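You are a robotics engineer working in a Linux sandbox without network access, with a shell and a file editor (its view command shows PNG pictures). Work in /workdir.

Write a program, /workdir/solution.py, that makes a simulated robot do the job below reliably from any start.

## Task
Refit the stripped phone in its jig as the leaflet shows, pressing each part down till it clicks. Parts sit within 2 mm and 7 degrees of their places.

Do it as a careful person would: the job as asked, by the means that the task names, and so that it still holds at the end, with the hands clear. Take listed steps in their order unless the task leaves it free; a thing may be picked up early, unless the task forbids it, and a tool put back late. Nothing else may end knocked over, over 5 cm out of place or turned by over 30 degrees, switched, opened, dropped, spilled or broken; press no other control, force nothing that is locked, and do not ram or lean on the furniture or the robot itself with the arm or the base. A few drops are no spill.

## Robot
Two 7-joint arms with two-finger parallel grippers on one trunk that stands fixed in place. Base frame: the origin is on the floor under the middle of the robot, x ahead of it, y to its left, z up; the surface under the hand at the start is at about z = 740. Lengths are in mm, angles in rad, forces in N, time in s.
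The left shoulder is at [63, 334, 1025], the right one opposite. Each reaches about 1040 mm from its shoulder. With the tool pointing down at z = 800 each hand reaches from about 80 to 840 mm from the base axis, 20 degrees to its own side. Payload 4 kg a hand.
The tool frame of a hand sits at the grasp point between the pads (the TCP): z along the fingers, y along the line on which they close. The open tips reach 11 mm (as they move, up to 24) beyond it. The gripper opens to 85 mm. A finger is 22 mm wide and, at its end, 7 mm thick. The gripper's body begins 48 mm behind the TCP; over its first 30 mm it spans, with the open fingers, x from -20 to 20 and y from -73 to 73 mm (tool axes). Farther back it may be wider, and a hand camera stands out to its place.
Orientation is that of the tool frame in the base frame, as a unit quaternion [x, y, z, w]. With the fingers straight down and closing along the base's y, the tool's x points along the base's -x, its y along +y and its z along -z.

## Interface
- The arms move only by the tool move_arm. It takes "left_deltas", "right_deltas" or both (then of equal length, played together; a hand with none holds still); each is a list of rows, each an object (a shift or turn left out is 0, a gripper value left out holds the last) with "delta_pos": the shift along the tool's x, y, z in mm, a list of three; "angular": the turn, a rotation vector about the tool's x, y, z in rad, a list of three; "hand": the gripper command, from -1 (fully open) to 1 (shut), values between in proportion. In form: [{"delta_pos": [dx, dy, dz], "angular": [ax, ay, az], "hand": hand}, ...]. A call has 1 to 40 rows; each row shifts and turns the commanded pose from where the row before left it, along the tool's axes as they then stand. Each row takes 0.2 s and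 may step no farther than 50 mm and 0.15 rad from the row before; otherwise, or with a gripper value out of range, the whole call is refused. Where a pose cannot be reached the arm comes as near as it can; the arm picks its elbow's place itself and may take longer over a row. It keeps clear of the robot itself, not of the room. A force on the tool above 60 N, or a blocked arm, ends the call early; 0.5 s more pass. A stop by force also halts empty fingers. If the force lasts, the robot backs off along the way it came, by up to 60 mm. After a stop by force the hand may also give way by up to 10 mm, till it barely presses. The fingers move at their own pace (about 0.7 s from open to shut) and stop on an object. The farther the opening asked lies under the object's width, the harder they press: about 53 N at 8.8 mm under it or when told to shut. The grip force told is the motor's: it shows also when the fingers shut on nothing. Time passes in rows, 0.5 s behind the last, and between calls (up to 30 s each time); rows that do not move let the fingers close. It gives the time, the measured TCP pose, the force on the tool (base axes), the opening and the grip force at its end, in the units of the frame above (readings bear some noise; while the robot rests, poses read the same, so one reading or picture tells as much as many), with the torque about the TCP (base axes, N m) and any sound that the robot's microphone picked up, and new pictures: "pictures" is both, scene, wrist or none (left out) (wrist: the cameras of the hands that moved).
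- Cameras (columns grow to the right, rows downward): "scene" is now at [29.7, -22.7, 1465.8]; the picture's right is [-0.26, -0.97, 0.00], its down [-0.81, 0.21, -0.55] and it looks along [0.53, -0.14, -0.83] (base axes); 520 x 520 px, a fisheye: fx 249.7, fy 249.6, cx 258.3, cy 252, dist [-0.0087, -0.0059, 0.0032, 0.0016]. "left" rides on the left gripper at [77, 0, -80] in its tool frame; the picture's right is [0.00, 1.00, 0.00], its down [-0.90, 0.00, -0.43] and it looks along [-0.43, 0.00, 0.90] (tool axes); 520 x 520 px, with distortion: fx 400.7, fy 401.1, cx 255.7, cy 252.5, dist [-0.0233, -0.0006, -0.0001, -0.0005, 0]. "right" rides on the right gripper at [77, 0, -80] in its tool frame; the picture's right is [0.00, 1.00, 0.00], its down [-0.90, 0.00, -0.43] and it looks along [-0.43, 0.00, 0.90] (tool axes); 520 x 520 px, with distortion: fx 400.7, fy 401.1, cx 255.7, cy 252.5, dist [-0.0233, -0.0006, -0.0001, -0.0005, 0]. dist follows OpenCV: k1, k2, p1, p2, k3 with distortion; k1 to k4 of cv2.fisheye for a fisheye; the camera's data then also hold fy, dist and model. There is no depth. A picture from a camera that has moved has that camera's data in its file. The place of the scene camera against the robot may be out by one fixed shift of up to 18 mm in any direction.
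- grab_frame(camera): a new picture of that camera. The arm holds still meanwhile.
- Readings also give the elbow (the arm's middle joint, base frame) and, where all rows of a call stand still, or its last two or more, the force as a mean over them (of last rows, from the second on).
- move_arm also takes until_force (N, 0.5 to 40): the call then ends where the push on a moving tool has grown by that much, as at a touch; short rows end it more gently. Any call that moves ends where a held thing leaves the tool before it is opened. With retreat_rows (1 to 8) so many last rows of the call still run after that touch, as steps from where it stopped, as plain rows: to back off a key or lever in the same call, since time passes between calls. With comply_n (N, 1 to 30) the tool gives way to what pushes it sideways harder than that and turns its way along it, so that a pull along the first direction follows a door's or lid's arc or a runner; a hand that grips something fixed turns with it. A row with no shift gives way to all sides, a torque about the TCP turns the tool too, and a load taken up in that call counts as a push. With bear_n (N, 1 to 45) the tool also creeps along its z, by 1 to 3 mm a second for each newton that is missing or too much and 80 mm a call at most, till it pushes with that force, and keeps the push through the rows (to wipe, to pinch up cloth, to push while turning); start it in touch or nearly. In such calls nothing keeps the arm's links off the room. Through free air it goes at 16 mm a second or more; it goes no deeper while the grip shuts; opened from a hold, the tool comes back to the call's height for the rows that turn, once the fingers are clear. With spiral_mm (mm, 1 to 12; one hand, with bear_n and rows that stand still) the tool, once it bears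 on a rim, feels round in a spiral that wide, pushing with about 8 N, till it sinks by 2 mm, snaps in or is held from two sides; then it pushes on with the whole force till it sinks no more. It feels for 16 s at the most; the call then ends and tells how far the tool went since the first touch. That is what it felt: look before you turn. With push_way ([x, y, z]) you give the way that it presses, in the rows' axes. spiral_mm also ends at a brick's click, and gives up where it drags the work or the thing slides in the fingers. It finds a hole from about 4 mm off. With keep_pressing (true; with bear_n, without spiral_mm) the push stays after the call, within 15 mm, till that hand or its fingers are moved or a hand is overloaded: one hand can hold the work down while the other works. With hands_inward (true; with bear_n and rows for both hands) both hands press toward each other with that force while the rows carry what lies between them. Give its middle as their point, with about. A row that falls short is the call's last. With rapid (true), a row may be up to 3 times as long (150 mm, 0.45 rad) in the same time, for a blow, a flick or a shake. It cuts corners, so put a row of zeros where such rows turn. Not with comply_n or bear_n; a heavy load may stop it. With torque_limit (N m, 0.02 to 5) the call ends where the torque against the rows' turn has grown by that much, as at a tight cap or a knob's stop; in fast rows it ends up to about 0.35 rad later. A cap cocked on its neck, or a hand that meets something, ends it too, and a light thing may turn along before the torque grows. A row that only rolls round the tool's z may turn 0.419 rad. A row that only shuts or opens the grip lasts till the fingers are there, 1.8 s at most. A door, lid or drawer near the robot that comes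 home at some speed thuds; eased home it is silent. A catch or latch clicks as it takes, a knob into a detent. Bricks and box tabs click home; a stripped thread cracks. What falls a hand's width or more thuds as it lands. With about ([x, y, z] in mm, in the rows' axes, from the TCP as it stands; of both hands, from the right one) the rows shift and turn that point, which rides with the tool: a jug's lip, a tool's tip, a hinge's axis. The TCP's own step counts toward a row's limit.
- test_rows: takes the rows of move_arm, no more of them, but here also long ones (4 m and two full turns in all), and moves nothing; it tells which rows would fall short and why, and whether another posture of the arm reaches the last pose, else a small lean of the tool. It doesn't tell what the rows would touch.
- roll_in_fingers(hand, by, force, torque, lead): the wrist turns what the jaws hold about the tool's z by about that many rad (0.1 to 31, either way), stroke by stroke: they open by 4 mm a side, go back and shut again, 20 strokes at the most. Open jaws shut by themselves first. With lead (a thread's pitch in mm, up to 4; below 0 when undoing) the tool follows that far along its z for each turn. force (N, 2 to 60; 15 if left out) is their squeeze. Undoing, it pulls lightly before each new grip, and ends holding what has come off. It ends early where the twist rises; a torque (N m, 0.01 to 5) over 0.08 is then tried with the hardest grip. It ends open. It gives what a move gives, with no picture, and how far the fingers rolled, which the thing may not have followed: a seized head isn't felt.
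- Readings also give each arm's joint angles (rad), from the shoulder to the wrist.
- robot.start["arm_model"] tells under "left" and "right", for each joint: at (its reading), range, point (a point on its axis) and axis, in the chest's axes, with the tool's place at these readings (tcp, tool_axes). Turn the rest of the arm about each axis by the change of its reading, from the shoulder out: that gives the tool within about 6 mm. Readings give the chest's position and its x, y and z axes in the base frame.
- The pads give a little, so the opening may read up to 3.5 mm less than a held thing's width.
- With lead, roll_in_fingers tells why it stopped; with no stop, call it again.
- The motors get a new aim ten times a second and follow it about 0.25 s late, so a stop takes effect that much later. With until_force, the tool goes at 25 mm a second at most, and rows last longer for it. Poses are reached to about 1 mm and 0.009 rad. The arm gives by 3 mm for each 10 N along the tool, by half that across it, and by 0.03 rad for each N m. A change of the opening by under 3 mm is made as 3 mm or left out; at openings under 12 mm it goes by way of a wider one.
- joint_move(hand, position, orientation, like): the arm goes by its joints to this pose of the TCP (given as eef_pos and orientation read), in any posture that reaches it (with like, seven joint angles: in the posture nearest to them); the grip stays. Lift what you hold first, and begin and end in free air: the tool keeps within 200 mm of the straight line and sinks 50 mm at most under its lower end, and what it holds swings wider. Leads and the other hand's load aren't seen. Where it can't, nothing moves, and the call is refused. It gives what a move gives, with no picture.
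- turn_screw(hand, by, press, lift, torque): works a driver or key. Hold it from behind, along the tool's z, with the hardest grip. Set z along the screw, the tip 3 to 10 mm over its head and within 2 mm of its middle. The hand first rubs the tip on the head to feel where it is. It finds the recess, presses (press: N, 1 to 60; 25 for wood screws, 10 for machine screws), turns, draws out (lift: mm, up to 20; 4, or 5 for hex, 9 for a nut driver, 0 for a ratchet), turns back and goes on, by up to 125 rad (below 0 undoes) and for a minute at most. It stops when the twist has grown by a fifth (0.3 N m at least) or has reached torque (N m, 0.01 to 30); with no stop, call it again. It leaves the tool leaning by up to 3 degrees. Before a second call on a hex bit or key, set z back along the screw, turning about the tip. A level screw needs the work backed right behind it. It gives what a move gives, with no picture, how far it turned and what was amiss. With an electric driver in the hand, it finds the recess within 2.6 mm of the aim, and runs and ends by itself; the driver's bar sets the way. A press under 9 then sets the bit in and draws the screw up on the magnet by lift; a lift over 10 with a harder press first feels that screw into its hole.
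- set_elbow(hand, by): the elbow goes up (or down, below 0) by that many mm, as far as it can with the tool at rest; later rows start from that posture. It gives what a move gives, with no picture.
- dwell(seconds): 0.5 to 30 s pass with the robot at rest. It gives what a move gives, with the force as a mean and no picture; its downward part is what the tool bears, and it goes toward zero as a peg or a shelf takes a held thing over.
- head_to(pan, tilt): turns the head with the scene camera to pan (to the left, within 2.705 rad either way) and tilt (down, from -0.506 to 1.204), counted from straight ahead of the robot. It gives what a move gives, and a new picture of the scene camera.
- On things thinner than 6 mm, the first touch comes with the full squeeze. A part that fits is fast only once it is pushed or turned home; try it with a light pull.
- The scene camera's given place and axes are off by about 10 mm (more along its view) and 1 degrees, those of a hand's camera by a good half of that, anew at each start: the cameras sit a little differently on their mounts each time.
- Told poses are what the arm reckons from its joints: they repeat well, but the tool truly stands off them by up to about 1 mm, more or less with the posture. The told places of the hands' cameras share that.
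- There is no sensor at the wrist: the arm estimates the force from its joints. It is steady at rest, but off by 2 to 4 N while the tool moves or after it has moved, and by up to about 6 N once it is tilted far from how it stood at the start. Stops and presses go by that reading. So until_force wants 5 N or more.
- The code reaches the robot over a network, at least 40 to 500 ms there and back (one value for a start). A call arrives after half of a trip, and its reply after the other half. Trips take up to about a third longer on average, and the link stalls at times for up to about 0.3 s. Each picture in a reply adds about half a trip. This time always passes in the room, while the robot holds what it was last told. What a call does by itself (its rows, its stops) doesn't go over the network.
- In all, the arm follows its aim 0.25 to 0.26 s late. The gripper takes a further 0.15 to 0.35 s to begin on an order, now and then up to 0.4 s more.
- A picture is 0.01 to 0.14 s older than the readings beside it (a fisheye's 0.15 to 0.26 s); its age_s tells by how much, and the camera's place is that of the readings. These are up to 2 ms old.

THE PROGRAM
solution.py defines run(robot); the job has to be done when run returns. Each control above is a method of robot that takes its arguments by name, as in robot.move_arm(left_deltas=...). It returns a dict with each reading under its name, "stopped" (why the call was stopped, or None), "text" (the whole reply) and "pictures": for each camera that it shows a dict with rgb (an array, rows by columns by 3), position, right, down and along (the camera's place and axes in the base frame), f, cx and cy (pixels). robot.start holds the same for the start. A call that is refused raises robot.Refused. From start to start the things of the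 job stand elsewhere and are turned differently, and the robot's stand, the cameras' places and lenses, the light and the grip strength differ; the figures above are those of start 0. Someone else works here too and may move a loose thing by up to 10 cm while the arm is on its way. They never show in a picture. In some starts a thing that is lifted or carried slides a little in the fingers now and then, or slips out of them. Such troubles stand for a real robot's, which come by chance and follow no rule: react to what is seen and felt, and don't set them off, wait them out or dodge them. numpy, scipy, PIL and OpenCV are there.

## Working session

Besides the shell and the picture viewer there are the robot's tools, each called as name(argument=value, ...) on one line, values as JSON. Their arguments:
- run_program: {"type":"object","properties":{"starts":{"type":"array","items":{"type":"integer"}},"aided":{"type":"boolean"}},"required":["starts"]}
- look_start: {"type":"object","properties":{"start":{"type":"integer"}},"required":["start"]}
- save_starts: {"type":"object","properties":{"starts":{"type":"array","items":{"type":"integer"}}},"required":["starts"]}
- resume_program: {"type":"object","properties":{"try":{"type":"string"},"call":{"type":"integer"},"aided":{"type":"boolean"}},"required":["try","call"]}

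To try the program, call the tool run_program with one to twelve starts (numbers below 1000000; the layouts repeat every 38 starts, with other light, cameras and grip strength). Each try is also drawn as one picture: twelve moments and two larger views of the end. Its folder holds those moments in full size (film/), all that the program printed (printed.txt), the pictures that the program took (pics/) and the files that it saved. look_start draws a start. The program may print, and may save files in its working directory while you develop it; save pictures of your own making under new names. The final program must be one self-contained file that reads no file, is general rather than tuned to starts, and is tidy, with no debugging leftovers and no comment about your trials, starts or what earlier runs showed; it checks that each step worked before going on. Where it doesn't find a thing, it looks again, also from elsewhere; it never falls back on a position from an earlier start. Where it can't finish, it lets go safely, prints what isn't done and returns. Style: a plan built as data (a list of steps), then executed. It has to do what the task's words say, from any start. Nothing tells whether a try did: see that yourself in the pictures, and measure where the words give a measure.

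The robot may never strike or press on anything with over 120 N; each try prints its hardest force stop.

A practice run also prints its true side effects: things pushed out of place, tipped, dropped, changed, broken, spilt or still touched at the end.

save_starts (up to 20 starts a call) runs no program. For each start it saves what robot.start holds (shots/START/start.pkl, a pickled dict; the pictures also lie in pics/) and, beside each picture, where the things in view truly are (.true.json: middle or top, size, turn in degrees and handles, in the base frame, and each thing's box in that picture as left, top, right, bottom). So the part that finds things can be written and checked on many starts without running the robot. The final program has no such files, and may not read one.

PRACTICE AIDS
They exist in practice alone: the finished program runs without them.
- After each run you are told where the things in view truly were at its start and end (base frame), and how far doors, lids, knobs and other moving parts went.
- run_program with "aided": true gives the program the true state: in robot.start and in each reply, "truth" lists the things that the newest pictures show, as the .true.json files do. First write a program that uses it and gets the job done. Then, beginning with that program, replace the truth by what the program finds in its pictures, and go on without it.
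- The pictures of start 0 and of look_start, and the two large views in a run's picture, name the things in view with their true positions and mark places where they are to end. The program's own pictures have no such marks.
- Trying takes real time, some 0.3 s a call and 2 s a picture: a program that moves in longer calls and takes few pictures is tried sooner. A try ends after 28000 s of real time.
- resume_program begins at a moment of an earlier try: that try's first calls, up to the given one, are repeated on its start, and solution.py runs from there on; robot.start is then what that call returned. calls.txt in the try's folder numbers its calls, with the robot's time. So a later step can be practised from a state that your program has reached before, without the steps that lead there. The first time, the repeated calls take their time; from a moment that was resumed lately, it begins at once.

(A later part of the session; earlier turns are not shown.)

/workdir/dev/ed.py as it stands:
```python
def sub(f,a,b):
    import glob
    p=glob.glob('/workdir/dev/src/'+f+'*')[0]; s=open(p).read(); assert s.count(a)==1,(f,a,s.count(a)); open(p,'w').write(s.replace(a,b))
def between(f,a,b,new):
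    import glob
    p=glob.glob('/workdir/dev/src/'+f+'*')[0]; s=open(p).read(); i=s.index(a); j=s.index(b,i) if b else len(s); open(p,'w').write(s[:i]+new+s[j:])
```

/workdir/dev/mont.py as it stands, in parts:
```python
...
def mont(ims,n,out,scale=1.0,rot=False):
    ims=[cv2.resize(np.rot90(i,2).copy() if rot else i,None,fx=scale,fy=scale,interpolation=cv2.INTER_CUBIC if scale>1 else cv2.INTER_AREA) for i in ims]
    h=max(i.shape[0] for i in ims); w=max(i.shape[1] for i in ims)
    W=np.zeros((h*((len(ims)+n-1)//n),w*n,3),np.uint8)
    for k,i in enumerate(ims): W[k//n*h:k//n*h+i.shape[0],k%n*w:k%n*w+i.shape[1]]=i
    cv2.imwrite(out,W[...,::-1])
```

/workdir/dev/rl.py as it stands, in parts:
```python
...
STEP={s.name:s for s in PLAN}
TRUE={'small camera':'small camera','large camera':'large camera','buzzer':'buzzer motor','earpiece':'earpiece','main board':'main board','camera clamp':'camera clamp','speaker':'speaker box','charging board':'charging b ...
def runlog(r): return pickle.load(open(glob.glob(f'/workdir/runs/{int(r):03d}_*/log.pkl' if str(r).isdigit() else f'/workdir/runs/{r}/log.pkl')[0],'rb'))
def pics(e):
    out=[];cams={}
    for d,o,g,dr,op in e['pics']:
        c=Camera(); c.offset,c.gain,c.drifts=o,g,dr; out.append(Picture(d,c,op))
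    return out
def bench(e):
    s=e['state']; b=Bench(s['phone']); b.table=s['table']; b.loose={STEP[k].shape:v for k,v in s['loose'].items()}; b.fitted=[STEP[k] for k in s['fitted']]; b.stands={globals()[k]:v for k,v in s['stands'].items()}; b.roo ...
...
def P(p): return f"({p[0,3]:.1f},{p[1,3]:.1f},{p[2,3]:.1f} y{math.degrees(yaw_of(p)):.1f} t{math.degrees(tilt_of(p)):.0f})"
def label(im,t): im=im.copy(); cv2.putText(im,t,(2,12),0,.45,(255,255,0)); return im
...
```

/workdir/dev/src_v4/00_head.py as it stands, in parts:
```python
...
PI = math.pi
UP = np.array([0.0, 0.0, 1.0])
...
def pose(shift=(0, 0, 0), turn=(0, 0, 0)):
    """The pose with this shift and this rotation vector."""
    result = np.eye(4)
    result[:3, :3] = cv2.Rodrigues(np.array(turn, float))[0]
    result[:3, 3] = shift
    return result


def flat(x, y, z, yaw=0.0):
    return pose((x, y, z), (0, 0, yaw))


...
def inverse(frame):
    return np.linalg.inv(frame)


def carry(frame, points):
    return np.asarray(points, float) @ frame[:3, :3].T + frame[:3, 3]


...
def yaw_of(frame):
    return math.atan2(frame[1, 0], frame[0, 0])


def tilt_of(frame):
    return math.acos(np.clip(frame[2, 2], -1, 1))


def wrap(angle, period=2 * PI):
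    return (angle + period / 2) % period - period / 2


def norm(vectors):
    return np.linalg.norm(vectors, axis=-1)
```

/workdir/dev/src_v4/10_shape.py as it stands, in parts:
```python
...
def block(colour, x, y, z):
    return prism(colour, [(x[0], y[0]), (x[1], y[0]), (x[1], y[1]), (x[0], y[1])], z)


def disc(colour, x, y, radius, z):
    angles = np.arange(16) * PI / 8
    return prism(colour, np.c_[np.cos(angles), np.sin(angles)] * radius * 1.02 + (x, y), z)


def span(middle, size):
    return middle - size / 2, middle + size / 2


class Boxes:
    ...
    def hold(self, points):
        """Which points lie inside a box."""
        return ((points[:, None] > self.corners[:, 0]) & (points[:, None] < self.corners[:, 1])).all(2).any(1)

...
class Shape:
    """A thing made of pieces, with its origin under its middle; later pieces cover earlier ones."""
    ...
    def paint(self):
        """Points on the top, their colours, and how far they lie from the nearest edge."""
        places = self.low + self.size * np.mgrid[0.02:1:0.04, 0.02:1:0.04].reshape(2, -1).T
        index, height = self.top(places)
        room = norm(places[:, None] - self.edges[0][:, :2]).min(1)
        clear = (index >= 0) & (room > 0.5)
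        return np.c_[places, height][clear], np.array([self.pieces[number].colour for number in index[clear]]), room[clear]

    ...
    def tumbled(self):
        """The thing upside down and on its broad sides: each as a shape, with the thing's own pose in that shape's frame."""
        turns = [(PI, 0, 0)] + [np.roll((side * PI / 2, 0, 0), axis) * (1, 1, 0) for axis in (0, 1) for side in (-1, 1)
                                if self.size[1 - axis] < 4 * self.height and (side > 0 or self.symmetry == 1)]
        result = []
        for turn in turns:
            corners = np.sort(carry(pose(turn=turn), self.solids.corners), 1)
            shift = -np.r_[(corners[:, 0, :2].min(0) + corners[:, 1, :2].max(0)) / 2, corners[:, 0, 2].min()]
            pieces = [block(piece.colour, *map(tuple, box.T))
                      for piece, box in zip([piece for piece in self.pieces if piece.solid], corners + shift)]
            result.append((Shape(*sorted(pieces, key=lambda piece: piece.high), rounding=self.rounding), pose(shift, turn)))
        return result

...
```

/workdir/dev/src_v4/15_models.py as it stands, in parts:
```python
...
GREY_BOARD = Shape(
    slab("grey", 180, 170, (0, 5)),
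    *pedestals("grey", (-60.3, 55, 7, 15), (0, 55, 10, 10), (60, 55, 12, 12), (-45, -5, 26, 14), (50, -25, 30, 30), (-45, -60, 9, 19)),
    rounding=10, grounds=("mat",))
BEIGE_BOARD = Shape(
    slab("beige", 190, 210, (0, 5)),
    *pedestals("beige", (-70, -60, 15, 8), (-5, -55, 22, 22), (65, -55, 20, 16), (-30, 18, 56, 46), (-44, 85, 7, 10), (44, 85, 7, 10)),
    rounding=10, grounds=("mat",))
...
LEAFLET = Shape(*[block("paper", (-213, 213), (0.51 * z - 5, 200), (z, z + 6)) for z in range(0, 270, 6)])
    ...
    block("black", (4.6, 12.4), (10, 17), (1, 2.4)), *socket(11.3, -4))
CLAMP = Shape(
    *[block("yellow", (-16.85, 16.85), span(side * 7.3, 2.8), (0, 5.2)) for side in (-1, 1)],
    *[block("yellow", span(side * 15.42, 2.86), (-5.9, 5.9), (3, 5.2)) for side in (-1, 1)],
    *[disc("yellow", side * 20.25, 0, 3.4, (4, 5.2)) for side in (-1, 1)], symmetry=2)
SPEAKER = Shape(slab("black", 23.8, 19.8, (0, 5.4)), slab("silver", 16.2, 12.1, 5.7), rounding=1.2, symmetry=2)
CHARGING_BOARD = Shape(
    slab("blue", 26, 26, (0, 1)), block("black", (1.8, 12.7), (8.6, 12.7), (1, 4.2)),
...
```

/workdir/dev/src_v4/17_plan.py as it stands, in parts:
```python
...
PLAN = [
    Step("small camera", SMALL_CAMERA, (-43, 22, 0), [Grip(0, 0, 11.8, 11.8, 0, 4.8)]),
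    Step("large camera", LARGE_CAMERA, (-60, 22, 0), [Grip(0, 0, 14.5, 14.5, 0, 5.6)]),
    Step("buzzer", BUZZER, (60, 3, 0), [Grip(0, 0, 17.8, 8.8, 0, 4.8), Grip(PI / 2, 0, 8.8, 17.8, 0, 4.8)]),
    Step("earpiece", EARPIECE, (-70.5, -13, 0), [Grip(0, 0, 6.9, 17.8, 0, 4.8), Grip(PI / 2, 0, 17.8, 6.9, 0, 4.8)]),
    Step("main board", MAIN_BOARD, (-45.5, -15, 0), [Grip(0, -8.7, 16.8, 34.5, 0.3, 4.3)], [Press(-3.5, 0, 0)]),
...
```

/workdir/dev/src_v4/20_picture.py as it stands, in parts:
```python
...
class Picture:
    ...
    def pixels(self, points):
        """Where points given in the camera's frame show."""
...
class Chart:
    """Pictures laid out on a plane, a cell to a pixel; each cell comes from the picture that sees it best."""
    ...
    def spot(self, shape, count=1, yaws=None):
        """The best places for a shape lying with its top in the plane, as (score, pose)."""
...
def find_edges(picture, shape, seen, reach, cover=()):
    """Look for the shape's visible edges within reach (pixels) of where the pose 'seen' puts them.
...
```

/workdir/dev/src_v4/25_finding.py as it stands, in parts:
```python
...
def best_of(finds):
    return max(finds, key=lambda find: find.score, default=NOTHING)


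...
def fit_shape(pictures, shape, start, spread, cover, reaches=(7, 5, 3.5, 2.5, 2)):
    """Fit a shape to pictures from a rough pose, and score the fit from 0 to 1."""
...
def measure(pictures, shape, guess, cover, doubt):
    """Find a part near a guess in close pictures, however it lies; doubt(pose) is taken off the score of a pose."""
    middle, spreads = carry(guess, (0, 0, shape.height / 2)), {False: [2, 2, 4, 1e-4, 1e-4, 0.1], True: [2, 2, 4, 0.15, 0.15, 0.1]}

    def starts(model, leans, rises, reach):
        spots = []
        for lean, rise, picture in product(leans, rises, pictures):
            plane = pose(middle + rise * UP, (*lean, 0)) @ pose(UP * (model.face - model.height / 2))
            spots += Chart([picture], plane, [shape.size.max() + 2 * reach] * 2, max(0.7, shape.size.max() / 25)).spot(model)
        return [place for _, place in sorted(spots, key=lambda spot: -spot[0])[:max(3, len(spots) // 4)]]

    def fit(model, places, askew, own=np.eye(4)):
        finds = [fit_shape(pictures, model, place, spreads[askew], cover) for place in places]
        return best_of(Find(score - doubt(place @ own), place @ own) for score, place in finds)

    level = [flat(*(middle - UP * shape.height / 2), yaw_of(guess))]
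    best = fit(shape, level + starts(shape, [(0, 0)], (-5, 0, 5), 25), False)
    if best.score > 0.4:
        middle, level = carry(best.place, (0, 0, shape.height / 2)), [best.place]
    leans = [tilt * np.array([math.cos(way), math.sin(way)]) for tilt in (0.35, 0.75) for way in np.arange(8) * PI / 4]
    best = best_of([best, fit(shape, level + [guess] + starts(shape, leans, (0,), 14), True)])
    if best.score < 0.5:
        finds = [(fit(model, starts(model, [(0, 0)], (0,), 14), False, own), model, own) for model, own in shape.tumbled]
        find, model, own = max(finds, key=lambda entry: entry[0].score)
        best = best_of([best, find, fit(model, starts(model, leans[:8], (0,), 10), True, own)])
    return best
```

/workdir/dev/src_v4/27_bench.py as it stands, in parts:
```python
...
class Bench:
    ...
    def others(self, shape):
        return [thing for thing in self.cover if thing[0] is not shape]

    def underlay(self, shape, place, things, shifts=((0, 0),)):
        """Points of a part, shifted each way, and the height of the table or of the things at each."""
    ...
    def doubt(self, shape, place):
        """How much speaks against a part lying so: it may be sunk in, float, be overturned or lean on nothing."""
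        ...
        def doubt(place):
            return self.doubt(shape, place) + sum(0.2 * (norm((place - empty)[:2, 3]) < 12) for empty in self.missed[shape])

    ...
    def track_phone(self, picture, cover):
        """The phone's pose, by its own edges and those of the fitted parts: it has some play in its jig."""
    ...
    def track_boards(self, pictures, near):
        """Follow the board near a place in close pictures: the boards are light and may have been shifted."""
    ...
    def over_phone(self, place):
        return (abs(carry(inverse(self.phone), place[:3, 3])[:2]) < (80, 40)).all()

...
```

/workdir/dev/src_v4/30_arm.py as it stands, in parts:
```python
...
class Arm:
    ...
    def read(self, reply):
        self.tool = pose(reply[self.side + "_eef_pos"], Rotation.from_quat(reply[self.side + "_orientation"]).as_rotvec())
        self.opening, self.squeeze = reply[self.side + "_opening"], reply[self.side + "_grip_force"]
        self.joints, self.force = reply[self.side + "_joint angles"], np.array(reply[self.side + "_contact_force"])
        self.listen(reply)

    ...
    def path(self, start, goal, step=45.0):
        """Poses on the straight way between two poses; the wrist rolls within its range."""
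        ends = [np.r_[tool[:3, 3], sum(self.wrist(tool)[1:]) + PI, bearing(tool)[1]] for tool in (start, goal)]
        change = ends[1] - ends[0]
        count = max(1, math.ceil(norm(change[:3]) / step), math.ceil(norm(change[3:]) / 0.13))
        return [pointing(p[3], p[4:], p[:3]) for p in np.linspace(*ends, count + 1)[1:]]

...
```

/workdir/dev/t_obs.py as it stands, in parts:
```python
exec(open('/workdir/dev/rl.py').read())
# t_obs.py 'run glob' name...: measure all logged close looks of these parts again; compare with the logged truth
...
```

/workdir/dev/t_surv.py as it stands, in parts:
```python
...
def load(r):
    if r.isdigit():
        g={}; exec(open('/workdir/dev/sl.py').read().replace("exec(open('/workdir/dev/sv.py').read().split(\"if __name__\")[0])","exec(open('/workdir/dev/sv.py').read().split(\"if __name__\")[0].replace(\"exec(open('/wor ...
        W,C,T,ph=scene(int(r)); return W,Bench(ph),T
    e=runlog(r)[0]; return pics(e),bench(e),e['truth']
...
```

```bash
cd /workdir; python3 - <<'E'
exec(open('dev/ed.py').read())
between('15','CLAMP = Shape(','SPEAKER =','''CLAMP = Shape(
    *[block("yellow", (-16.85, 16.85), span(side * 8.3, 0.8), (0, 5.2)) for side in (-1, 1)],
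    *[block("yellow", (-16.85, 16.85), span(side * 6.9, 2), (4.4, 5.2)) for side in (-1, 1)],
    *[block("yellow", span(side * 15.42, 2.86), (-5.9, 5.9), (4.4, 5.2)) for side in (-1, 1)],
    *[disc("yellow", side * 20.25, 0, 3.4, (4.4, 5.2)) for side in (-1, 1)], symmetry=2)
''')
between('10','''        turns = [(PI, 0, 0)] +''','''        return result''','''        solid = [piece for piece in self.pieces if piece.solid]
        turns = [(PI, 0, 0)] + [np.roll((side * PI / 2, 0, 0), axis) * (1, 1, 0) for axis in (0, 1) for side in (-1, 1)
                                if self.size[1 - axis] < 4 * self.height and (side > 0 or self.symmetry == 1)]
        result = []
        for turn in turns:
            corners = np.sort(carry(pose(turn=turn), self.solids.corners), 1)
            shift = -np.r_[(corners[:, 0, :2].min(0) + corners[:, 1, :2].max(0)) / 2, corners[:, 0, 2].min()]
            pieces = [block(piece.colour, *map(tuple, box.T)) for piece, box in zip(solid, corners + shift)]
            if turn[0] == PI:
                pieces = [piece._replace(outline=own.outline[::-1] * (1, -1) + shift[:2]) for piece, own in zip(pieces, solid)]
            result.append((Shape(*sorted(pieces, key=lambda piece: piece.high), rounding=self.rounding), pose(shift, turn)))
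''')
E
cat > /tmp/mk.py <<'E'
exec(open('/workdir/dev/rl.py').read())
import random
out=[]
for d in sorted(glob.glob('/workdir/runs/03[45]*')):
    r=os.path.basename(d)
    for e in runlog(r):
        t=e['truth'].get(TRUE.get(e.get('name')))
        if e['kind']=='observe' and t and (t['tilt']>3 or random.random()<(0.35 if e['name'] in('ribbon','camera clamp') else 0.1) or (r,e['n']) in(('035_start210',453),('035_start210',459))): out.append((r,e))
print(len(out))
os.makedirs('/workdir/runs/900_set',exist_ok=True)
for k,(r,e) in enumerate(out): pickle.dump((r,e),open(f'/workdir/runs/900_set/{e["name"].replace(" ","_")}_{r}_{e["n"]}.pkl','wb'))
E
python3 /tmp/mk.py; ls runs/900_set | sed 's/_03.*//' | sort | uniq -c
cat > /tmp/f.py <<'E'
exec(open('/workdir/dev/rl.py').read())
from multiprocessing import Pool
def work(p):
    r,e=pickle.load(open(p,'rb')); b=bench(e); sh=STEP[e['name']].shape; t=e['truth'].get(TRUE[e['name']]); P_=pics(e); g=b.loose[sh]
    if b.over_phone(g):
        b.phone=b.track_phone(P_[-1],b.cover)
        for p in P_[:-1]: p.told=b.phone@inverse(b.track_phone(p,b.cover))@p.told
    if norm((g[:3,3]-t['centre'])[:2])>10 or 8<t['tilt']<170: return
    model,own=sh.tumbled[0]; res=[]
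    for m,o in ((sh,np.eye(4)),(model,own)):
        fs=[fit_shape(P_,m,flat(*t['centre'][:2],t['foot_top_z'][0]+dz,math.radians(t['yaw'])+k),[2,2,4,.03,.03,.1],b.others(sh)) for dz in(-4,0,4) for k in ((0,) if sh.symmetry>1 else (0,PI))]
        f=max(fs,key=lambda f:f.score); res.append('%.2f z%+.1f d%.2f'%(f.score,f.place[2,3]-t['foot_top_z'][0],b.doubt(sh,f.place@o)))
    return f"{e['name']} {r[1:3]} {r[9:]} {e['n']} t{t['tilt']:3d} up {res[0]} | down {res[1]}"
if __name__=='__main__':
    cv2.setNumThreads(1)
    for l in Pool(2).map(work,sorted(sum([glob.glob(f'/workdir/runs/900_set/{a}*') for a in sys.argv[1:]],[])),1):
        if l: print(l)
E
python3 /tmp/f.py camera_cl ribbon
```

```text
315
     15 battery
     48 buzzer
     94 camera_clamp
     13 charging_board
     25 earpiece
      7 large_camera
     36 main_board
     11 plug_guard
     37 ribbon
     17 small_camera
     12 speaker
camera clamp 34 155 388 t  0 up 0.81 z-0.0 d1.00 | down 0.60 z+4.4 d1.00
camera clamp 34 168 436 t  0 up 0.85 z-0.2 d1.00 | down 0.63 z+4.3 d1.00
camera clamp 34 169 431 t  0 up 0.93 z-0.4 d1.00 | down 0.63 z+4.0 d1.00
camera clamp 34 173 281 t  0 up 0.85 z-0.7 d1.00 | down 0.61 z+3.9 d1.00
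camera clamp 34 175 463 t  0 up 0.80 z-1.0 d1.00 | down 0.60 z+3.1 d1.00
camera clamp 34 186 287 t  0 up 0.83 z-2.4 d1.00 | down 0.61 z+1.6 d1.00
camera clamp 34 186 308 t  0 up 0.79 z-1.3 d1.00 | down 0.32 z-4.6 d1.00
camera clamp 35 192 500 t  0 up 0.81 z-0.5 d1.00 | down 0.59 z+3.8 d1.00
camera clamp 35 196 348 t  0 up 0.73 z+0.4 d1.00 | down 0.53 z+4.8 d1.00
camera clamp 35 196 431 t177 up 0.67 z-3.1 d1.00 | down 0.66 z+1.3 d1.00
camera clamp 35 196 455 t180 up 0.66 z-5.1 d1.00 | down 0.63 z-0.9 d1.00
camera clamp 35 196 497 t177 up 0.65 z-3.6 d1.00 | down 0.66 z+0.9 d1.00
camera clamp 35 196 503 t177 up 0.71 z-3.8 d1.00 | down 0.72 z+0.8 d1.00
camera clamp 35 196 533 t175 up 0.44 z-5.2 d1.00 | down 0.70 z-4.3 d1.00
camera clamp 35 196 573 t177 up 0.71 z-3.9 d1.00 | down 0.74 z+1.0 d1.00
camera clamp 35 196 581 t177 up 0.68 z-3.2 d1.00 | down 0.67 z+1.2 d1.00
camera clamp 35 196 608 t180 up 0.60 z-4.8 d1.00 | down 0.66 z-0.2 d1.00
camera clamp 35 196 631 t180 up 0.18 z-5.4 d1.00 | down 0.18 z-0.8 d1.00
camera clamp 35 204 387 t  0 up 0.71 z+0.0 d1.00 | down 0.53 z+4.7 d1.00
camera clamp 35 205 516 t  0 up 0.89 z-0.6 d1.00 | down 0.68 z+3.7 d1.00
camera clamp 35 207 569 t  0 up 0.89 z-0.0 d1.00 | down 0.64 z+4.5 d1.00
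camera clamp 35 207 593 t  0 up 0.84 z-0.3 d1.00 | down 0.60 z+4.2 d1.00
camera clamp 35 210 453 t  0 up 0.78 z+1.0 d1.00 | down 0.58 z+5.7 d1.00
camera clamp 35 210 459 t  0 up 0.78 z-0.1 d1.00 | down 0.56 z+4.2 d1.00
camera clamp 35 210 593 t  0 up 0.88 z-0.5 d1.00 | down 0.71 z+4.2 d1.00
camera clamp 35 210 601 t  0 up 0.87 z-0.1 d1.00 | down 0.64 z+4.5 d1.00
camera clamp 35 210 609 t  0 up 0.72 z-0.4 d1.00 | down 0.61 z+4.0 d1.00
camera clamp 35 210 633 t  0 up 0.92 z-0.4 d1.00 | down 0.69 z+4.0 d1.00
camera clamp 35 210 653 t  0 up 0.87 z-1.2 d1.00 | down 0.68 z+4.1 d1.00
camera clamp 35 210 683 t  0 up 0.74 z+0.5 d1.00 | down 0.53 z+5.0 d1.00
camera clamp 35 211 347 t  0 up 0.79 z-0.3 d1.00 | down 0.56 z+3.8 d1.00
ribbon 34 155 559 t  0 up 0.82 z-1.1 d1.00 | down 0.65 z+2.1 d0.15
ribbon 34 155 578 t  0 up 0.80 z-0.3 d1.00 | down 0.63 z+3.3 d0.37
ribbon 34 165 465 t  0 up 0.78 z+1.0 d1.00 | down 0.64 z+2.4 d1.00
ribbon 34 168 594 t  0 up 0.85 z+0.3 d1.00 | down 0.70 z+4.6 d0.37
ribbon 34 169 230 t  0 up 0.70 z-1.1 d1.00 | down 0.57 z+0.4 d1.00
ribbon 34 173 456 t  0 up 0.76 z+0.3 d1.00 | down 0.66 z+4.8 d1.00
ribbon 34 175 644 t  0 up 0.79 z-1.6 d1.00 | down 0.66 z+1.4 d1.00
ribbon 34 175 665 t  0 up 0.78 z-1.0 d1.00 | down 0.58 z+2.4 d0.37
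ribbon 35 190 833 t180 up 0.48 z-3.0 d0.12 | down 0.76 z+0.2 d1.00
ribbon 35 190 856 t180 up 0.40 z-2.6 d1.00 | down 0.78 z+0.1 d1.00
ribbon 35 192 688 t  0 up 0.76 z+0.9 d1.00 | down 0.65 z+2.8 d1.00
ribbon 35 194 711 t  0 up 0.71 z-1.2 d1.00 | down 0.55 z+1.2 d1.00
ribbon 35 196 901 t  0 up 0.75 z-0.3 d1.00 | down 0.59 z+4.0 d0.37
ribbon 35 197 565 t  0 up 0.83 z-0.0 d1.00 | down 0.70 z+4.3 d0.37
ribbon 35 205 727 t180 up 0.58 z-4.7 d1.00 | down 0.90 z-0.1 d1.00
ribbon 35 205 762 t180 up 0.53 z-4.1 d1.00 | down 0.72 z+2.1 d0.37
ribbon 35 205 783 t180 up 0.44 z-3.8 d1.00 | down 0.77 z+0.2 d1.00
ribbon 35 207 768 t  0 up 0.77 z-2.8 d0.03 | down 0.65 z+0.1 d1.00
ribbon 35 220 540 t  0 up 0.75 z-0.4 d1.00 | down 0.58 z+1.3 d1.00
```

```bash
cd /workdir; cat > /tmp/z.py <<'E'
exec(open('/workdir/dev/rl.py').read())
ims=[]
L=runlog('035_start196')
for n in (390,455,533,608):
    e=min(L,key=lambda e:abs(e['n']-n)); t=e['truth']['camera clamp']; P_=pics(e); b=bench(e); model,own=CLAMP.tumbled[0]
    g=b.loose[CLAMP] 
    fs=[fit_shape(P_,model,flat(g[0,3]+dx,g[1,3]+dy,(767 if n>600 else 740),yaw_of(g)),[2,2,2,1e-4,1e-4,.1],[]) for dx in (-3,0,3) for dy in (-3,0,3)]
    f=max(fs,key=lambda f:f.score); print(n,f.score,P(f.place))
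    for p in P_[-2:]:
        seen=inverse(p.frame)@f.place; c=p.pixels(seen[:3,3]); K=4
        im=cv2.getRectSubPix(p.data['rgb'],(80,130),(float(c[0]),float(c[1]))); im=cv2.resize(im,(320,520),interpolation=cv2.INTER_CUBIC); im=np.clip(im*(110/im.mean()),0,255).astype(np.uint8)
        pts,nor,tar,w,st,mk=find_edges(p,model,seen,2); px=p.pixels(carry(seen,pts)); miss=(px*nor).sum(1)-tar
        for q,m,s,ww in zip(px,miss,st,w):
            x,y=((q-c)*K+(160,260)).astype(int); cv2.circle(im,(int(x),int(y)),1 if ww<1 else 2,(0,0,255) if abs(m)<.6 and s>.5 else (255,0,0) if s>.5 else (255,255,255),-1)
        ims.append(label(im,str(n)))
mont(ims,4,'/tmp/a.png')
E
python3 /tmp/z.py
```

```text
390 0.7816063020650104 (493.4,-17.1,740.5 y44.5 t0)
455 0.6173597875115946 (509.2,-0.4,739.4 y89.3 t0)
533 0.691206178368451 (510.5,0.2,739.7 y89.8 t0)
608 0.6597069579444279 (647.8,-3.2,766.9 y-90.3 t0)
```

View /tmp/a.png

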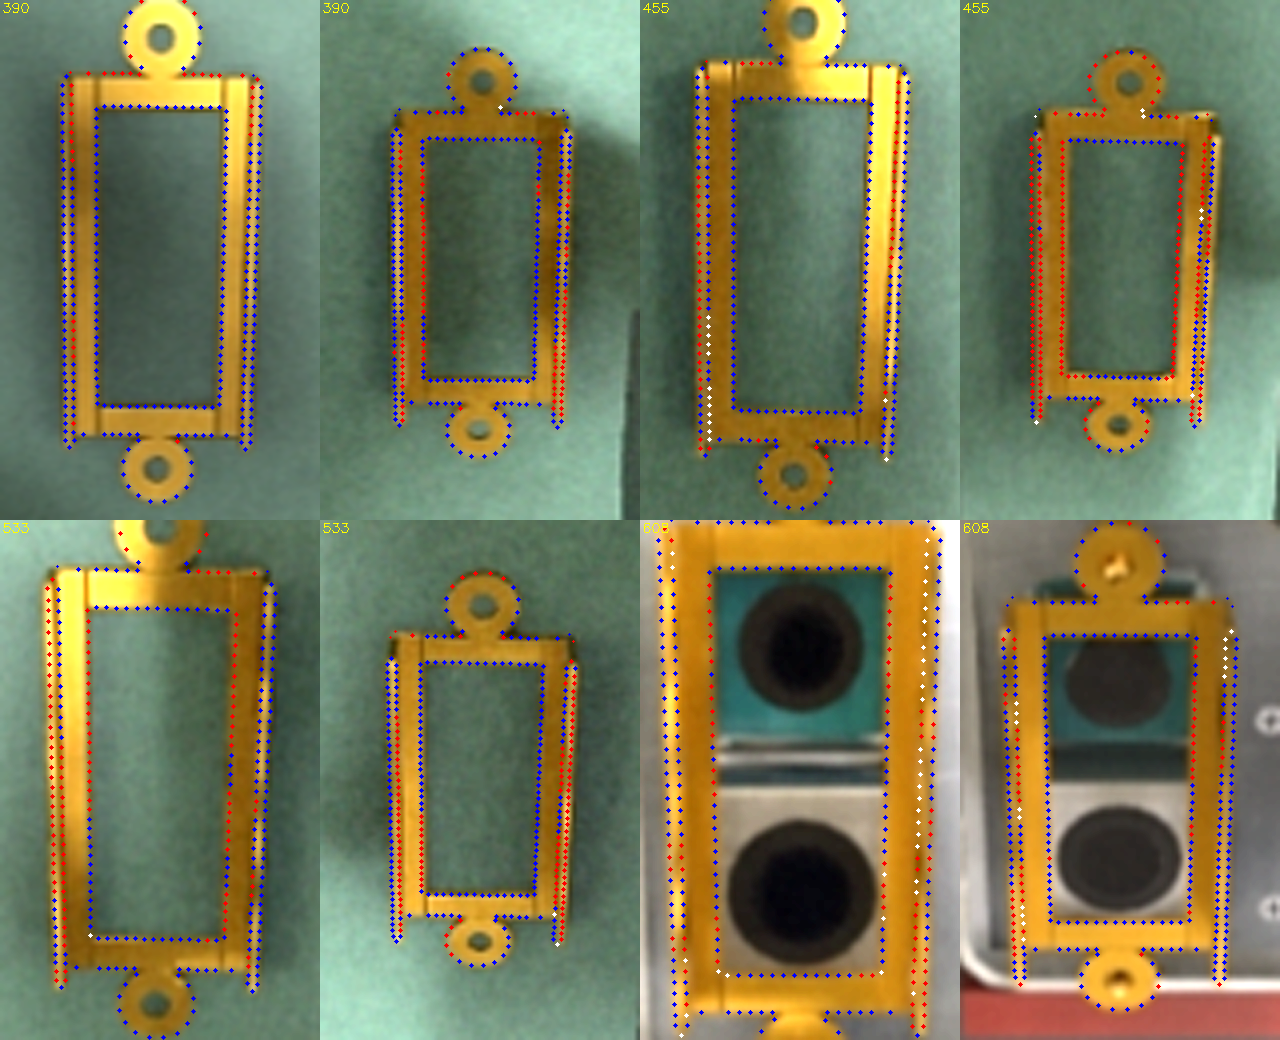

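```bash
cd /workdir; python3 - <<'E'
exec(open('dev/ed.py').read())
between('25','''    if best.score < 0.5:''',None,'''    finds = [(fit(model, starts(model, [(0, 0)], (0,), 14), False, own), model, own)
             for model, own in shape.tumbled[:1 if best.score > 0.5 else None]]
    find, model, own = max(finds, key=lambda entry: entry[0].score)
    if find.score > best.score - 0.1:
        best = best_of([best, find, fit(model, [find.place @ inverse(own)] + starts(model, leans[:8], (0,), 10), True, own)])
    return best
''')
sub('25','''    if find.score > best.score - 0.1:''','''    if best.score < 0.5 or find.score > best.score - 0.1:''')
E
cat > dev/t_set.py <<'E'
exec(open('/workdir/dev/rl.py').read())
# t_set.py [prefix...]: measure the saved hard close looks again (runs/900_set)
from multiprocessing import Pool
def work(p):
    r,e=pickle.load(open(p,'rb')); b=bench(e); sh=STEP[e['name']].shape; t=e['truth'].get(TRUE[e['name']]); P_=pics(e); g=b.loose[sh]; t0=time.time()
    if norm((g[:3,3]-t['centre'])[:2])>25: return
    if b.over_phone(g):
        b.phone=b.track_phone(P_[-1],b.cover)
        for p in P_[:-1]: p.told=b.phone@inverse(b.track_phone(p,b.cover))@p.told
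    else: b.track_boards(P_,g)
    f=measure(P_,sh,g,b.others(sh),lambda q:b.doubt(sh,q))
    c=carry(f.place,(0,0,sh.height/2)); return (r,e['n'],e['name'],f.score,norm((c-t['centre'])[:2]),c[2]-t['centre'][2],math.degrees(tilt_of(f.place)),t['tilt'],time.time()-t0)
if __name__=='__main__':
    cv2.setNumThreads(1); R=[x for x in Pool(2).map(work,sorted(sum([glob.glob(f'/workdir/runs/900_set/{a}*') for a in sys.argv[1:] or ['']],[])),1) if x]
    for st in PLAN:
        A=np.array([x[3:] for x in R if x[2]==st.name])
        if len(A): print(f'{st.name:15s}',len(A),'score',np.percentile(A[:,0],[0,10,50]).round(2),'t',A[:,-1].mean().round(1))
    for x in R:
        if x[3]<0.4 or x[4]>2.5 or abs(x[5])>3 or abs(x[6]-x[7])>8 or (x[7]>100 and x[2][:2] in('ca','ri')): print(x[0][1:3],x[0][9:],x[1],x[2],'score %.2f xy %.1f z %.1f tilt %.0f true %.0f'%x[3:8])
E
time python3 dev/t_set.py
```

```text
small camera    17 score [0.44 0.47 0.57] t 1.7
large camera    7 score [0.68 0.68 0.73] t 1.8
buzzer          34 score [0.53 0.58 0.67] t 3.4
earpiece        20 score [0.11 0.56 0.63] t 3.1
main board      30 score [-0.04  0.54  0.62] t 6.2
camera clamp    94 score [0.11 0.57 0.68] t 2.0
speaker         9 score [0.44 0.52 0.62] t 2.9
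charging board  13 score [0.52 0.54 0.6 ] t 6.6
battery         12 score [0.25 0.33 0.7 ] t 4.8
ribbon          22 score [0.05 0.35 0.75] t 2.2
plug guard      11 score [0.49 0.6  0.84] t 2.5
35 190 562 battery score 0.30 xy 1.0 z -3.1 tilt 42 true 21
35 190 610 battery score 0.25 xy 6.4 z 11.8 tilt 19 true 22
34 169 250 buzzer score 0.57 xy 1.9 z -0.2 tilt 180 true 158
34 169 335 buzzer score 0.67 xy 2.7 z -0.6 tilt 156 true 158
35 196 368 camera clamp score 0.11 xy 46.1 z -18.4 tilt 15 true 109
35 196 390 camera clamp score 0.66 xy 23.1 z -24.9 tilt 180 true 109
35 196 431 camera clamp score 0.64 xy 1.2 z -4.7 tilt 6 true 177
35 196 455 camera clamp score 0.50 xy 0.9 z -1.0 tilt 180 true 180
35 196 497 camera clamp score 0.61 xy 0.8 z -5.1 tilt 4 true 177
35 196 503 camera clamp score 0.68 xy 1.5 z -5.1 tilt 6 true 177
35 196 533 camera clamp score 0.57 xy 0.9 z -5.7 tilt 180 true 175
35 196 573 camera clamp score 0.68 xy 0.5 z -5.4 tilt 4 true 177
35 196 581 camera clamp score 0.64 xy 0.4 z -4.3 tilt 0 true 177
35 196 608 camera clamp score 0.60 xy 0.1 z -4.2 tilt 0 true 180
35 196 631 camera clamp score 0.16 xy 2.3 z -8.4 tilt 0 true 180
35 210 459 camera clamp score 0.48 xy 2.1 z -0.4 tilt 11 true 0
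35 192 200 earpiece score 0.58 xy 0.6 z -4.6 tilt 44 true 44
35 192 256 earpiece score 0.11 xy 0.9 z 1.2 tilt 0 true 180
35 211 201 earpiece score 0.56 xy 10.2 z -30.1 tilt 180 true 109
35 211 207 earpiece score 0.62 xy 10.1 z -30.9 tilt 180 true 109
35 192 379 main board score -0.04 xy 11.1 z 4.6 tilt 35 true 180
34 186 697 plug guard score 0.60 xy 2.2 z -4.4 tilt 35 true 42
35 190 785 ribbon score 0.05 xy 66.9 z -39.1 tilt 43 true 109
35 190 833 ribbon score 0.46 xy 0.2 z -0.9 tilt 0 true 180
35 190 856 ribbon score 0.28 xy 0.9 z -0.4 tilt 14 true 180
35 205 727 ribbon score 0.78 xy 1.0 z -0.0 tilt 180 true 180
35 205 762 ribbon score 0.45 xy 0.8 z -2.6 tilt 0 true 180
35 205 783 ribbon score 0.34 xy 2.1 z -3.6 tilt 0 true 180
34 168 111 small camera score 0.55 xy 4.8 z -11.5 tilt 180 true 173
34 168 119 small camera score 0.52 xy 4.8 z -11.8 tilt 180 true 173
real	7m0.129s
user	13m50.245s
sys	0m0.408s
```

```bash
cd /workdir; cat > /tmp/g.py <<'E'
exec(open('/workdir/dev/rl.py').read())
r,e=pickle.load(open(glob.glob('/workdir/runs/900_set/*'+sys.argv[1]+'.pkl')[0],'rb')); b=bench(e); sh=STEP[e['name']].shape; t=e['truth'].get(TRUE[e['name']]); P_=pics(e); g=b.loose[sh]
print('guess',P(g),t['centre'],t['foot_top_z'],t['yaw'],t['tilt'])
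if not b.over_phone(g):
    was=dict(b.stands); b.track_boards(P_,g); print([(P(was[k]),P(b.stands[k])) for k in was][1:],[e['truth'][k]['centre']+[e['truth'][k]['yaw']] for k in e['truth'] if 'module' in k])
_f=fit_shape
def fit_shape(pictures,shape,start,spread,cover,*a):
    f=_f(pictures,shape,start,spread,cover,*a); own=[o for m,o in sh.tumbled if m is shape] or [np.eye(4)]; print(P(start),'->',P(f.place@own[0]),'%.2f d %.2f'%(f.score,b.doubt(sh,f.place@own[0]))); return f
measure(P_,sh,g,b.others(sh),lambda q:b.doubt(sh,q))
E
python3 /tmp/g.py start210_459; python3 /tmp/g.py start190_562
```

```text
guess (618.9,312.6,750.9 y94.5 t0) [619.0, 313.0, 755.0] [752.0, 757.0] -86.0 0
[('(628.0,269.8,740.7 y94.3 t0)', '(627.7,269.9,740.7 y94.2 t0)'), ('(520.9,-161.2,740.7 y-99.1 t0)', '(520.9,-161.2,740.7 y-99.1 t0)')] [[521.0, -161.0, 746.0, -99.0], [627.0, 269.0, 746.0, -86.0]]
(618.9,312.6,750.9 y94.5 t0) -> (618.7,314.1,752.0 y94.2 t0) 0.77 d 1.00
(618.9,312.6,745.9 y90.0 t0) -> (618.7,314.1,752.0 y94.2 t0) 0.77 d 1.00
(618.9,314.5,750.9 y90.0 t0) -> (618.7,314.1,752.0 y94.2 t0) 0.77 d 1.00
(618.9,314.5,755.9 y90.0 t0) -> (618.7,314.1,752.1 y94.2 t0) 0.77 d 1.00
(618.9,312.6,750.9 y94.5 t0) -> (618.7,314.0,751.9 y94.2 t1) 0.78 d 1.00
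(618.9,312.6,750.9 y94.5 t0) -> (618.7,314.0,751.9 y94.2 t1) 0.78 d 1.00
(618.9,313.5,750.4 y90.0 t20) -> (618.7,314.0,751.8 y94.2 t1) 0.78 d 1.00
(618.2,313.8,750.6 y91.8 t20) -> (618.5,314.1,751.9 y94.2 t2) 0.77 d 1.00
(619.4,315.0,751.5 y91.8 t20) -> (619.0,315.5,752.1 y94.5 t11) 0.60 d 0.12
(618.9,312.2,750.3 y90.0 t43) -> (619.4,312.5,749.9 y91.3 t38) 0.49 d 0.12
(619.7,314.5,751.1 y90.0 t20) -> (618.7,314.1,751.9 y94.2 t1) 0.78 d 1.00
(618.9,313.5,751.1 y90.0 t20) -> (618.8,313.4,751.0 y94.5 t14) 0.56 d 0.12
(618.0,314.5,751.1 y90.0 t20) -> (618.5,314.1,752.0 y94.2 t3) 0.77 d 1.00
(619.5,313.8,750.6 y88.2 t20) -> (618.7,314.0,751.8 y94.2 t1) 0.78 d 1.00
(618.9,310.7,750.9 y90.0 t0) -> (618.9,311.9,758.7 y94.1 t180) 0.44 d 1.00
(618.9,312.6,750.9 y90.0 t0) -> (618.8,314.1,761.5 y94.3 t180) 0.56 d 1.00
(624.5,318.3,744.8 y-84.0 t0) -> (626.9,317.9,752.6 y-85.8 t90) 0.30 d 0.12
(624.5,316.4,744.8 y-84.0 t0) -> (627.4,314.8,748.6 y-85.7 t90) 0.35 d 0.12
(624.8,314.6,739.9 y-85.7 t0) -> (627.1,314.5,748.1 y-85.9 t88) 0.36 d 0.24
(620.7,324.0,746.7 y94.2 t20) -> (619.6,321.6,754.3 y95.3 t102) 0.30 d 0.24
(624.5,326.2,749.2 y96.4 t20) -> (621.4,323.5,759.2 y95.7 t86) 0.31 d 0.24
(619.4,316.4,744.0 y95.6 t20) -> (619.4,314.3,750.1 y94.2 t113) 0.34 d 0.24
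(622.4,318.5,744.9 y94.2 t20) -> (622.1,315.8,753.4 y95.0 t104) 0.29 d 0.24
guess (577.1,-34.5,766.5 y-90.1 t0) [558.0, -43.0, 753.0] [740.0, 767.0] -97.0 21
[('(567.1,261.4,740.6 y-65.3 t0)', '(567.1,261.4,740.6 y-65.3 t0)'), ('(488.7,-183.7,740.6 y-78.0 t0)', '(488.7,-183.7,740.6 y-78.0 t0)')] [[486.0, -184.0, 746.0, -78.0], [565.0, 262.0, 746.0, -65.0]]
(577.1,-34.5,766.5 y-90.1 t0) -> (577.1,-35.1,766.7 y-89.3 t0) 0.06 d 0.22
(561.9,-44.6,761.5 y-92.3 t0) -> (560.1,-44.6,758.8 y-94.4 t0) 0.15 d 0.00
(561.9,-44.6,766.5 y-92.3 t0) -> (560.0,-44.5,765.0 y-95.2 t0) 0.09 d 0.00
(582.2,-44.6,761.5 y-92.3 t0) -> (581.2,-45.1,761.2 y-90.1 t0) 0.13 d 0.00
(577.1,-34.5,766.5 y-90.1 t0) -> (577.0,-35.5,766.6 y-90.6 t2) 0.08 d 0.03
(577.1,-34.5,766.5 y-90.1 t0) -> (576.8,-35.3,766.0 y-90.2 t2) 0.07 d 1.00
(566.1,-44.6,762.3 y-100.9 t20) -> (564.8,-44.9,759.1 y-98.7 t21) 0.29 d 0.25
(565.7,-43.3,761.2 y-99.9 t20) -> (565.9,-43.2,760.8 y-100.4 t21) 0.18 d 0.03
(558.4,-42.1,748.2 y-98.5 t43) -> (558.9,-42.3,748.1 y-97.5 t42) 0.33 d 0.03
(582.2,-47.9,761.5 y-121.6 t20) -> (581.9,-48.2,761.6 y-121.0 t17) 0.10 d 0.25
(573.1,-41.1,758.7 y-83.4 t43) -> (573.3,-41.8,758.5 y-83.4 t43) 0.15 d 0.03
(565.2,-42.9,765.5 y-94.1 t20) -> (564.4,-44.0,764.7 y-94.8 t19) 0.11 d 0.03
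(564.4,-36.2,767.2 y-93.2 t43) -> (563.6,-36.2,766.5 y-93.4 t44) 0.17 d 0.25
(554.2,-39.5,753.8 y-116.8 t43) -> (554.5,-40.7,756.0 y-115.3 t42) 0.20 d 0.03
(579.6,-42.1,766.5 y-9.2 t0) -> (579.1,-42.5,769.9 y-6.5 t180) 0.12 d 0.12
(599.9,-34.5,766.5 y-166.2 t0) -> (599.6,-34.4,771.6 y-166.3 t180) 0.15 d 0.34
(579.1,-42.5,764.9 y-6.5 t0) -> (579.0,-41.4,768.7 y-4.1 t173) 0.19 d 0.15
(561.3,-39.6,760.6 y-9.8 t20) -> (558.5,-39.8,763.4 y-7.9 t160) 0.25 d 0.37
(560.4,-40.6,763.6 y177.2 t20) -> (558.9,-39.9,768.2 y173.1 t163) 0.19 d 0.15
(578.0,-39.6,766.7 y0.0 t20) -> (575.7,-40.1,771.9 y-0.2 t161) 0.17 d 1.00
(582.2,-47.9,761.5 y-121.6 t20) -> (581.9,-49.6,766.8 y-121.1 t163) 0.14 d 0.37
```

```bash
cd /workdir; cat >> /tmp/g.py <<'E'
print({k:P(v) for k,v in e['state']['loose'].items()})
pl=flat(618.7,314.1,752,math.radians(94.2)); core=carry(pl, sh.paint[0]*(1,1,0)+UP*sh.height*.65)
print([ (o.solids.hold(carry(inverse(f),core)).mean().round(2)) for o,f in b.supports+b.others(sh)], len(core))
pts,h=b.underlay(sh,pl,b.supports+b.others(sh),product((-2,2),repeat=2)); print((pts[:,2]-h).min(), np.unique(h))
E
python3 /tmp/g.py start210_459 | tail -3
```

```text
{'ribbon': '(604.3,-174.3,752.7 y81.0 t0)', 'battery': '(543.2,-134.6,752.7 y-99.1 t0)', 'camera clamp': '(618.9,312.6,750.9 y94.5 t0)', 'speaker': '(455.9,-217.0,752.7 y81.1 t0)', 'charging board': '(558.0,-325.8,740.7 y48.9 t0)', 'plug guard': '(463.4,366.2,740.7 y153.5 t0)'}
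[np.float64(0.0), np.float64(0.0), np.float64(0.0), np.float64(0.0), np.float64(0.0), np.float64(0.0), np.float64(0.0), np.float64(0.0), np.float64(0.0), np.float64(0.0), np.float64(0.0), np.float64(0.0), np.float64(0.0), np.float64(0.0), np.float64(0.0)] 166
6.285743774737739 [745.71]
```

```bash
cd /workdir; cat > /tmp/h.py <<'E'
exec(open('/workdir/dev/rl.py').read())
from multiprocessing import Pool
def work(d):
    r=os.path.basename(d); L=runlog(r); e=L[0]; b=bench(e); P_=pics(e); o=[]
    for B,n in ((GREY_BOARD,'grey module board'),(BEIGE_BOARD,'beige module board')):
        t=e['truth'].get(n)
        if B not in b.stands or not t: o.append('none'); continue
        was=abs(wrap(yaw_of(b.stands[B])-math.radians(t['yaw'])))
        fs=[fit_shape(P_,B,flat(*t['centre'][:2],b.table,math.radians(t['yaw'])+k*PI/2),[3,3,.01,1e-5,1e-5,.05],[x for x in b.cover if x[0] is LEAFLET]).score for k in range(4)]
        o.append(('WRONG ' if was>.3 else '')+' '.join('%.3f'%f for f in fs))
    return r+' '+' | '.join(o)
if __name__=='__main__':
    cv2.setNumThreads(1)
    for l in Pool(2).imap(work,sorted(glob.glob('/workdir/runs/03[45]*')+glob.glob('/workdir/runs/028*'))): print(l)
E
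time python3 /tmp/h.py
```

```text
028_start110 0.571 0.152 0.500 0.159 | 0.464 0.076 0.464 0.073
028_start77 0.590 0.212 0.494 0.071 | 0.415 0.073 0.377 0.069
028_start78 0.619 0.079 0.539 0.070 | 0.517 0.105 0.450 0.108
028_start80 0.516 0.183 0.451 0.182 | 0.612 0.076 0.543 0.066
028_start81 0.510 0.178 0.442 0.171 | 0.453 0.126 0.364 0.106
028_start82 0.575 0.145 0.518 0.160 | 0.526 0.068 0.482 0.054
028_start90 0.416 0.053 0.377 0.058 | 0.404 0.104 0.354 0.092
028_start91 0.478 0.092 0.405 0.101 | 0.487 0.086 0.455 0.089
028_start92 0.525 0.182 0.469 0.091 | 0.576 0.078 0.506 0.080
028_start93 0.649 0.143 0.563 0.080 | 0.439 0.087 0.387 0.075
028_start95 0.530 0.138 0.433 0.128 | 0.534 0.094 0.511 0.092
028_start99 0.469 0.136 0.371 0.127 | 0.534 0.077 0.465 0.086
034_start152 0.596 0.241 0.501 0.085 | 0.485 0.082 0.469 0.068
034_start153 0.612 0.062 0.524 0.057 | 0.433 0.068 0.366 0.072
034_start155 0.702 0.108 0.583 0.074 | 0.505 0.126 0.456 0.123
034_start157 0.441 0.201 0.386 0.065 | 0.604 0.102 0.508 0.093
034_start158 0.545 0.198 0.475 0.216 | 0.410 0.071 0.365 0.032
034_start165 0.554 0.104 0.478 0.159 | 0.563 0.070 0.487 0.066
034_start168 0.503 0.207 0.434 0.190 | 0.578 0.116 0.518 0.101
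034_start169 0.596 0.108 0.520 0.109 | 0.522 0.119 0.481 0.104
034_start173 0.535 0.217 0.459 0.221 | 0.408 0.063 0.396 0.058
034_start175 0.610 0.195 0.515 0.209 | 0.553 0.079 0.494 0.085
034_start178 0.606 0.065 0.544 0.067 | 0.425 0.087 0.401 0.084
034_start186 0.485 0.159 0.426 0.159 | 0.582 0.101 0.589 0.105
035_start190 0.583 0.068 0.485 0.070 | 0.489 0.043 0.484 0.035
035_start192 0.487 0.201 0.398 0.199 | 0.417 0.073 0.351 0.031
035_start194 0.560 0.184 0.489 0.179 | 0.399 0.076 0.336 0.068
035_start196 0.541 0.233 0.476 0.246 | 0.430 0.100 0.392 0.090
035_start197 0.430 0.301 0.374 0.282 | 0.522 0.057 0.464 0.055
035_start204 0.494 0.208 0.437 0.182 | 0.506 0.101 0.441 0.091
035_start205 0.534 0.191 0.454 0.199 | 0.441 0.106 0.416 0.098
035_start207 0.587 0.053 0.512 0.067 | 0.556 0.089 0.498 0.082
035_start210 0.574 0.113 0.488 0.076 | 0.442 0.048 0.439 0.045
035_start211 0.537 0.145 0.464 0.254 | 0.381 0.070 0.368 0.074
035_start216 0.537 0.123 0.487 0.056 | 0.489 0.062 0.459 0.059
035_start220 0.590 0.179 0.503 0.174 | 0.577 0.084 0.510 0.076
real	1m0.508s
user	1m56.997s
sys	0m1.979s
```

```bash
cd /workdir; cat > /tmp/h.py <<'E'
exec(open('/workdir/dev/rl.py').read())
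from multiprocessing import Pool
def work(d):
  r=os.path.basename(d); L=runlog(r); out=[]
  for e in L:
    if e['kind']!='survey' or len(e['pics'])<18: continue
    b=bench(e); P_=pics(e); o=[]; chart=Chart(P_, flat(680, 0, b.table + 2), (720, 1200), 3.0)
    for B,n in ((GREY_BOARD,'grey module board'),(BEIGE_BOARD,'beige module board')):
        t=e['truth'].get(n)
        was=abs(wrap(yaw_of(b.stands[B])-math.radians(t['yaw'])))
        ps=[chart.spot(B,yaws=math.radians(t['yaw'])+k*PI+np.arange(-2,3)*.02)[0][0] for k in (0,1)]
        fs=[fit_shape(P_,B,flat(*t['centre'][:2],b.table,math.radians(t['yaw'])+k*PI),[3,3,.01,1e-5,1e-5,.05],b.cover).score for k in (0,1)]
        o.append(('WRONG ' if was>.3 else '')+'%.3f %.3f'%(ps[0]-ps[1],fs[0]-fs[1]))
    out.append(f"{r[1:3]} {r[9:]} {e['n']} "+' | '.join(o))
  return out
if __name__=='__main__':
    cv2.setNumThreads(1)
    R=sum(Pool(2).imap(work,sorted(glob.glob('/workdir/runs/03[45]*'))),[])
    for i in range(0,len(R),2): print('      '.join(R[i:i+2]))
E
time python3 /tmp/h.py
```

```text
34 152 58 0.051 0.095 | 0.138 0.015      34 153 58 0.052 0.088 | 0.121 0.067
34 155 58 0.048 0.119 | 0.089 0.049      34 157 58 0.055 0.056 | 0.118 0.096
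34 158 58 0.080 0.069 | 0.131 0.045      34 165 58 0.068 0.076 | 0.109 0.076
34 168 58 0.068 0.069 | 0.156 0.059      34 169 58 0.072 0.076 | 0.151 0.041
34 169 425 0.079 0.074 | 0.104 0.078      34 173 58 0.066 0.076 | 0.130 0.012
34 175 58 0.089 0.095 | 0.099 0.059      34 175 219 0.045 0.089 | 0.111 0.135
34 178 58 0.064 0.062 | 0.181 0.024      34 186 58 0.065 0.059 | 0.170 -0.007
35 190 58 0.054 0.098 | 0.138 0.005      35 190 932 0.066 0.088 | 0.117 0.041
35 190 982 0.084 0.064 | 0.152 0.098      35 190 1032 0.057 0.072 | 0.132 0.073
35 192 58 0.072 0.089 | 0.099 0.065      35 194 58 0.073 0.071 | 0.156 0.063
35 196 58 0.093 0.065 | 0.106 0.038      35 196 697 0.088 0.068 | 0.117 0.107
35 197 58 0.100 0.057 | 0.115 0.057      35 204 58 0.099 0.057 | 0.109 0.066
35 204 503 0.097 0.065 | 0.121 0.121      35 205 58 0.066 0.080 | 0.130 0.025
35 207 58 0.076 0.075 | 0.127 0.057      35 210 58 0.063 0.087 | 0.174 0.002
35 210 370 WRONG 0.027 0.075 | 0.112 0.148      35 211 58 0.066 0.073 | 0.111 0.013
35 216 58 0.069 0.050 | 0.195 0.030      35 220 58 0.061 0.087 | 0.089 0.068
real	0m39.729s
user	1m16.295s
sys	0m0.834s
```

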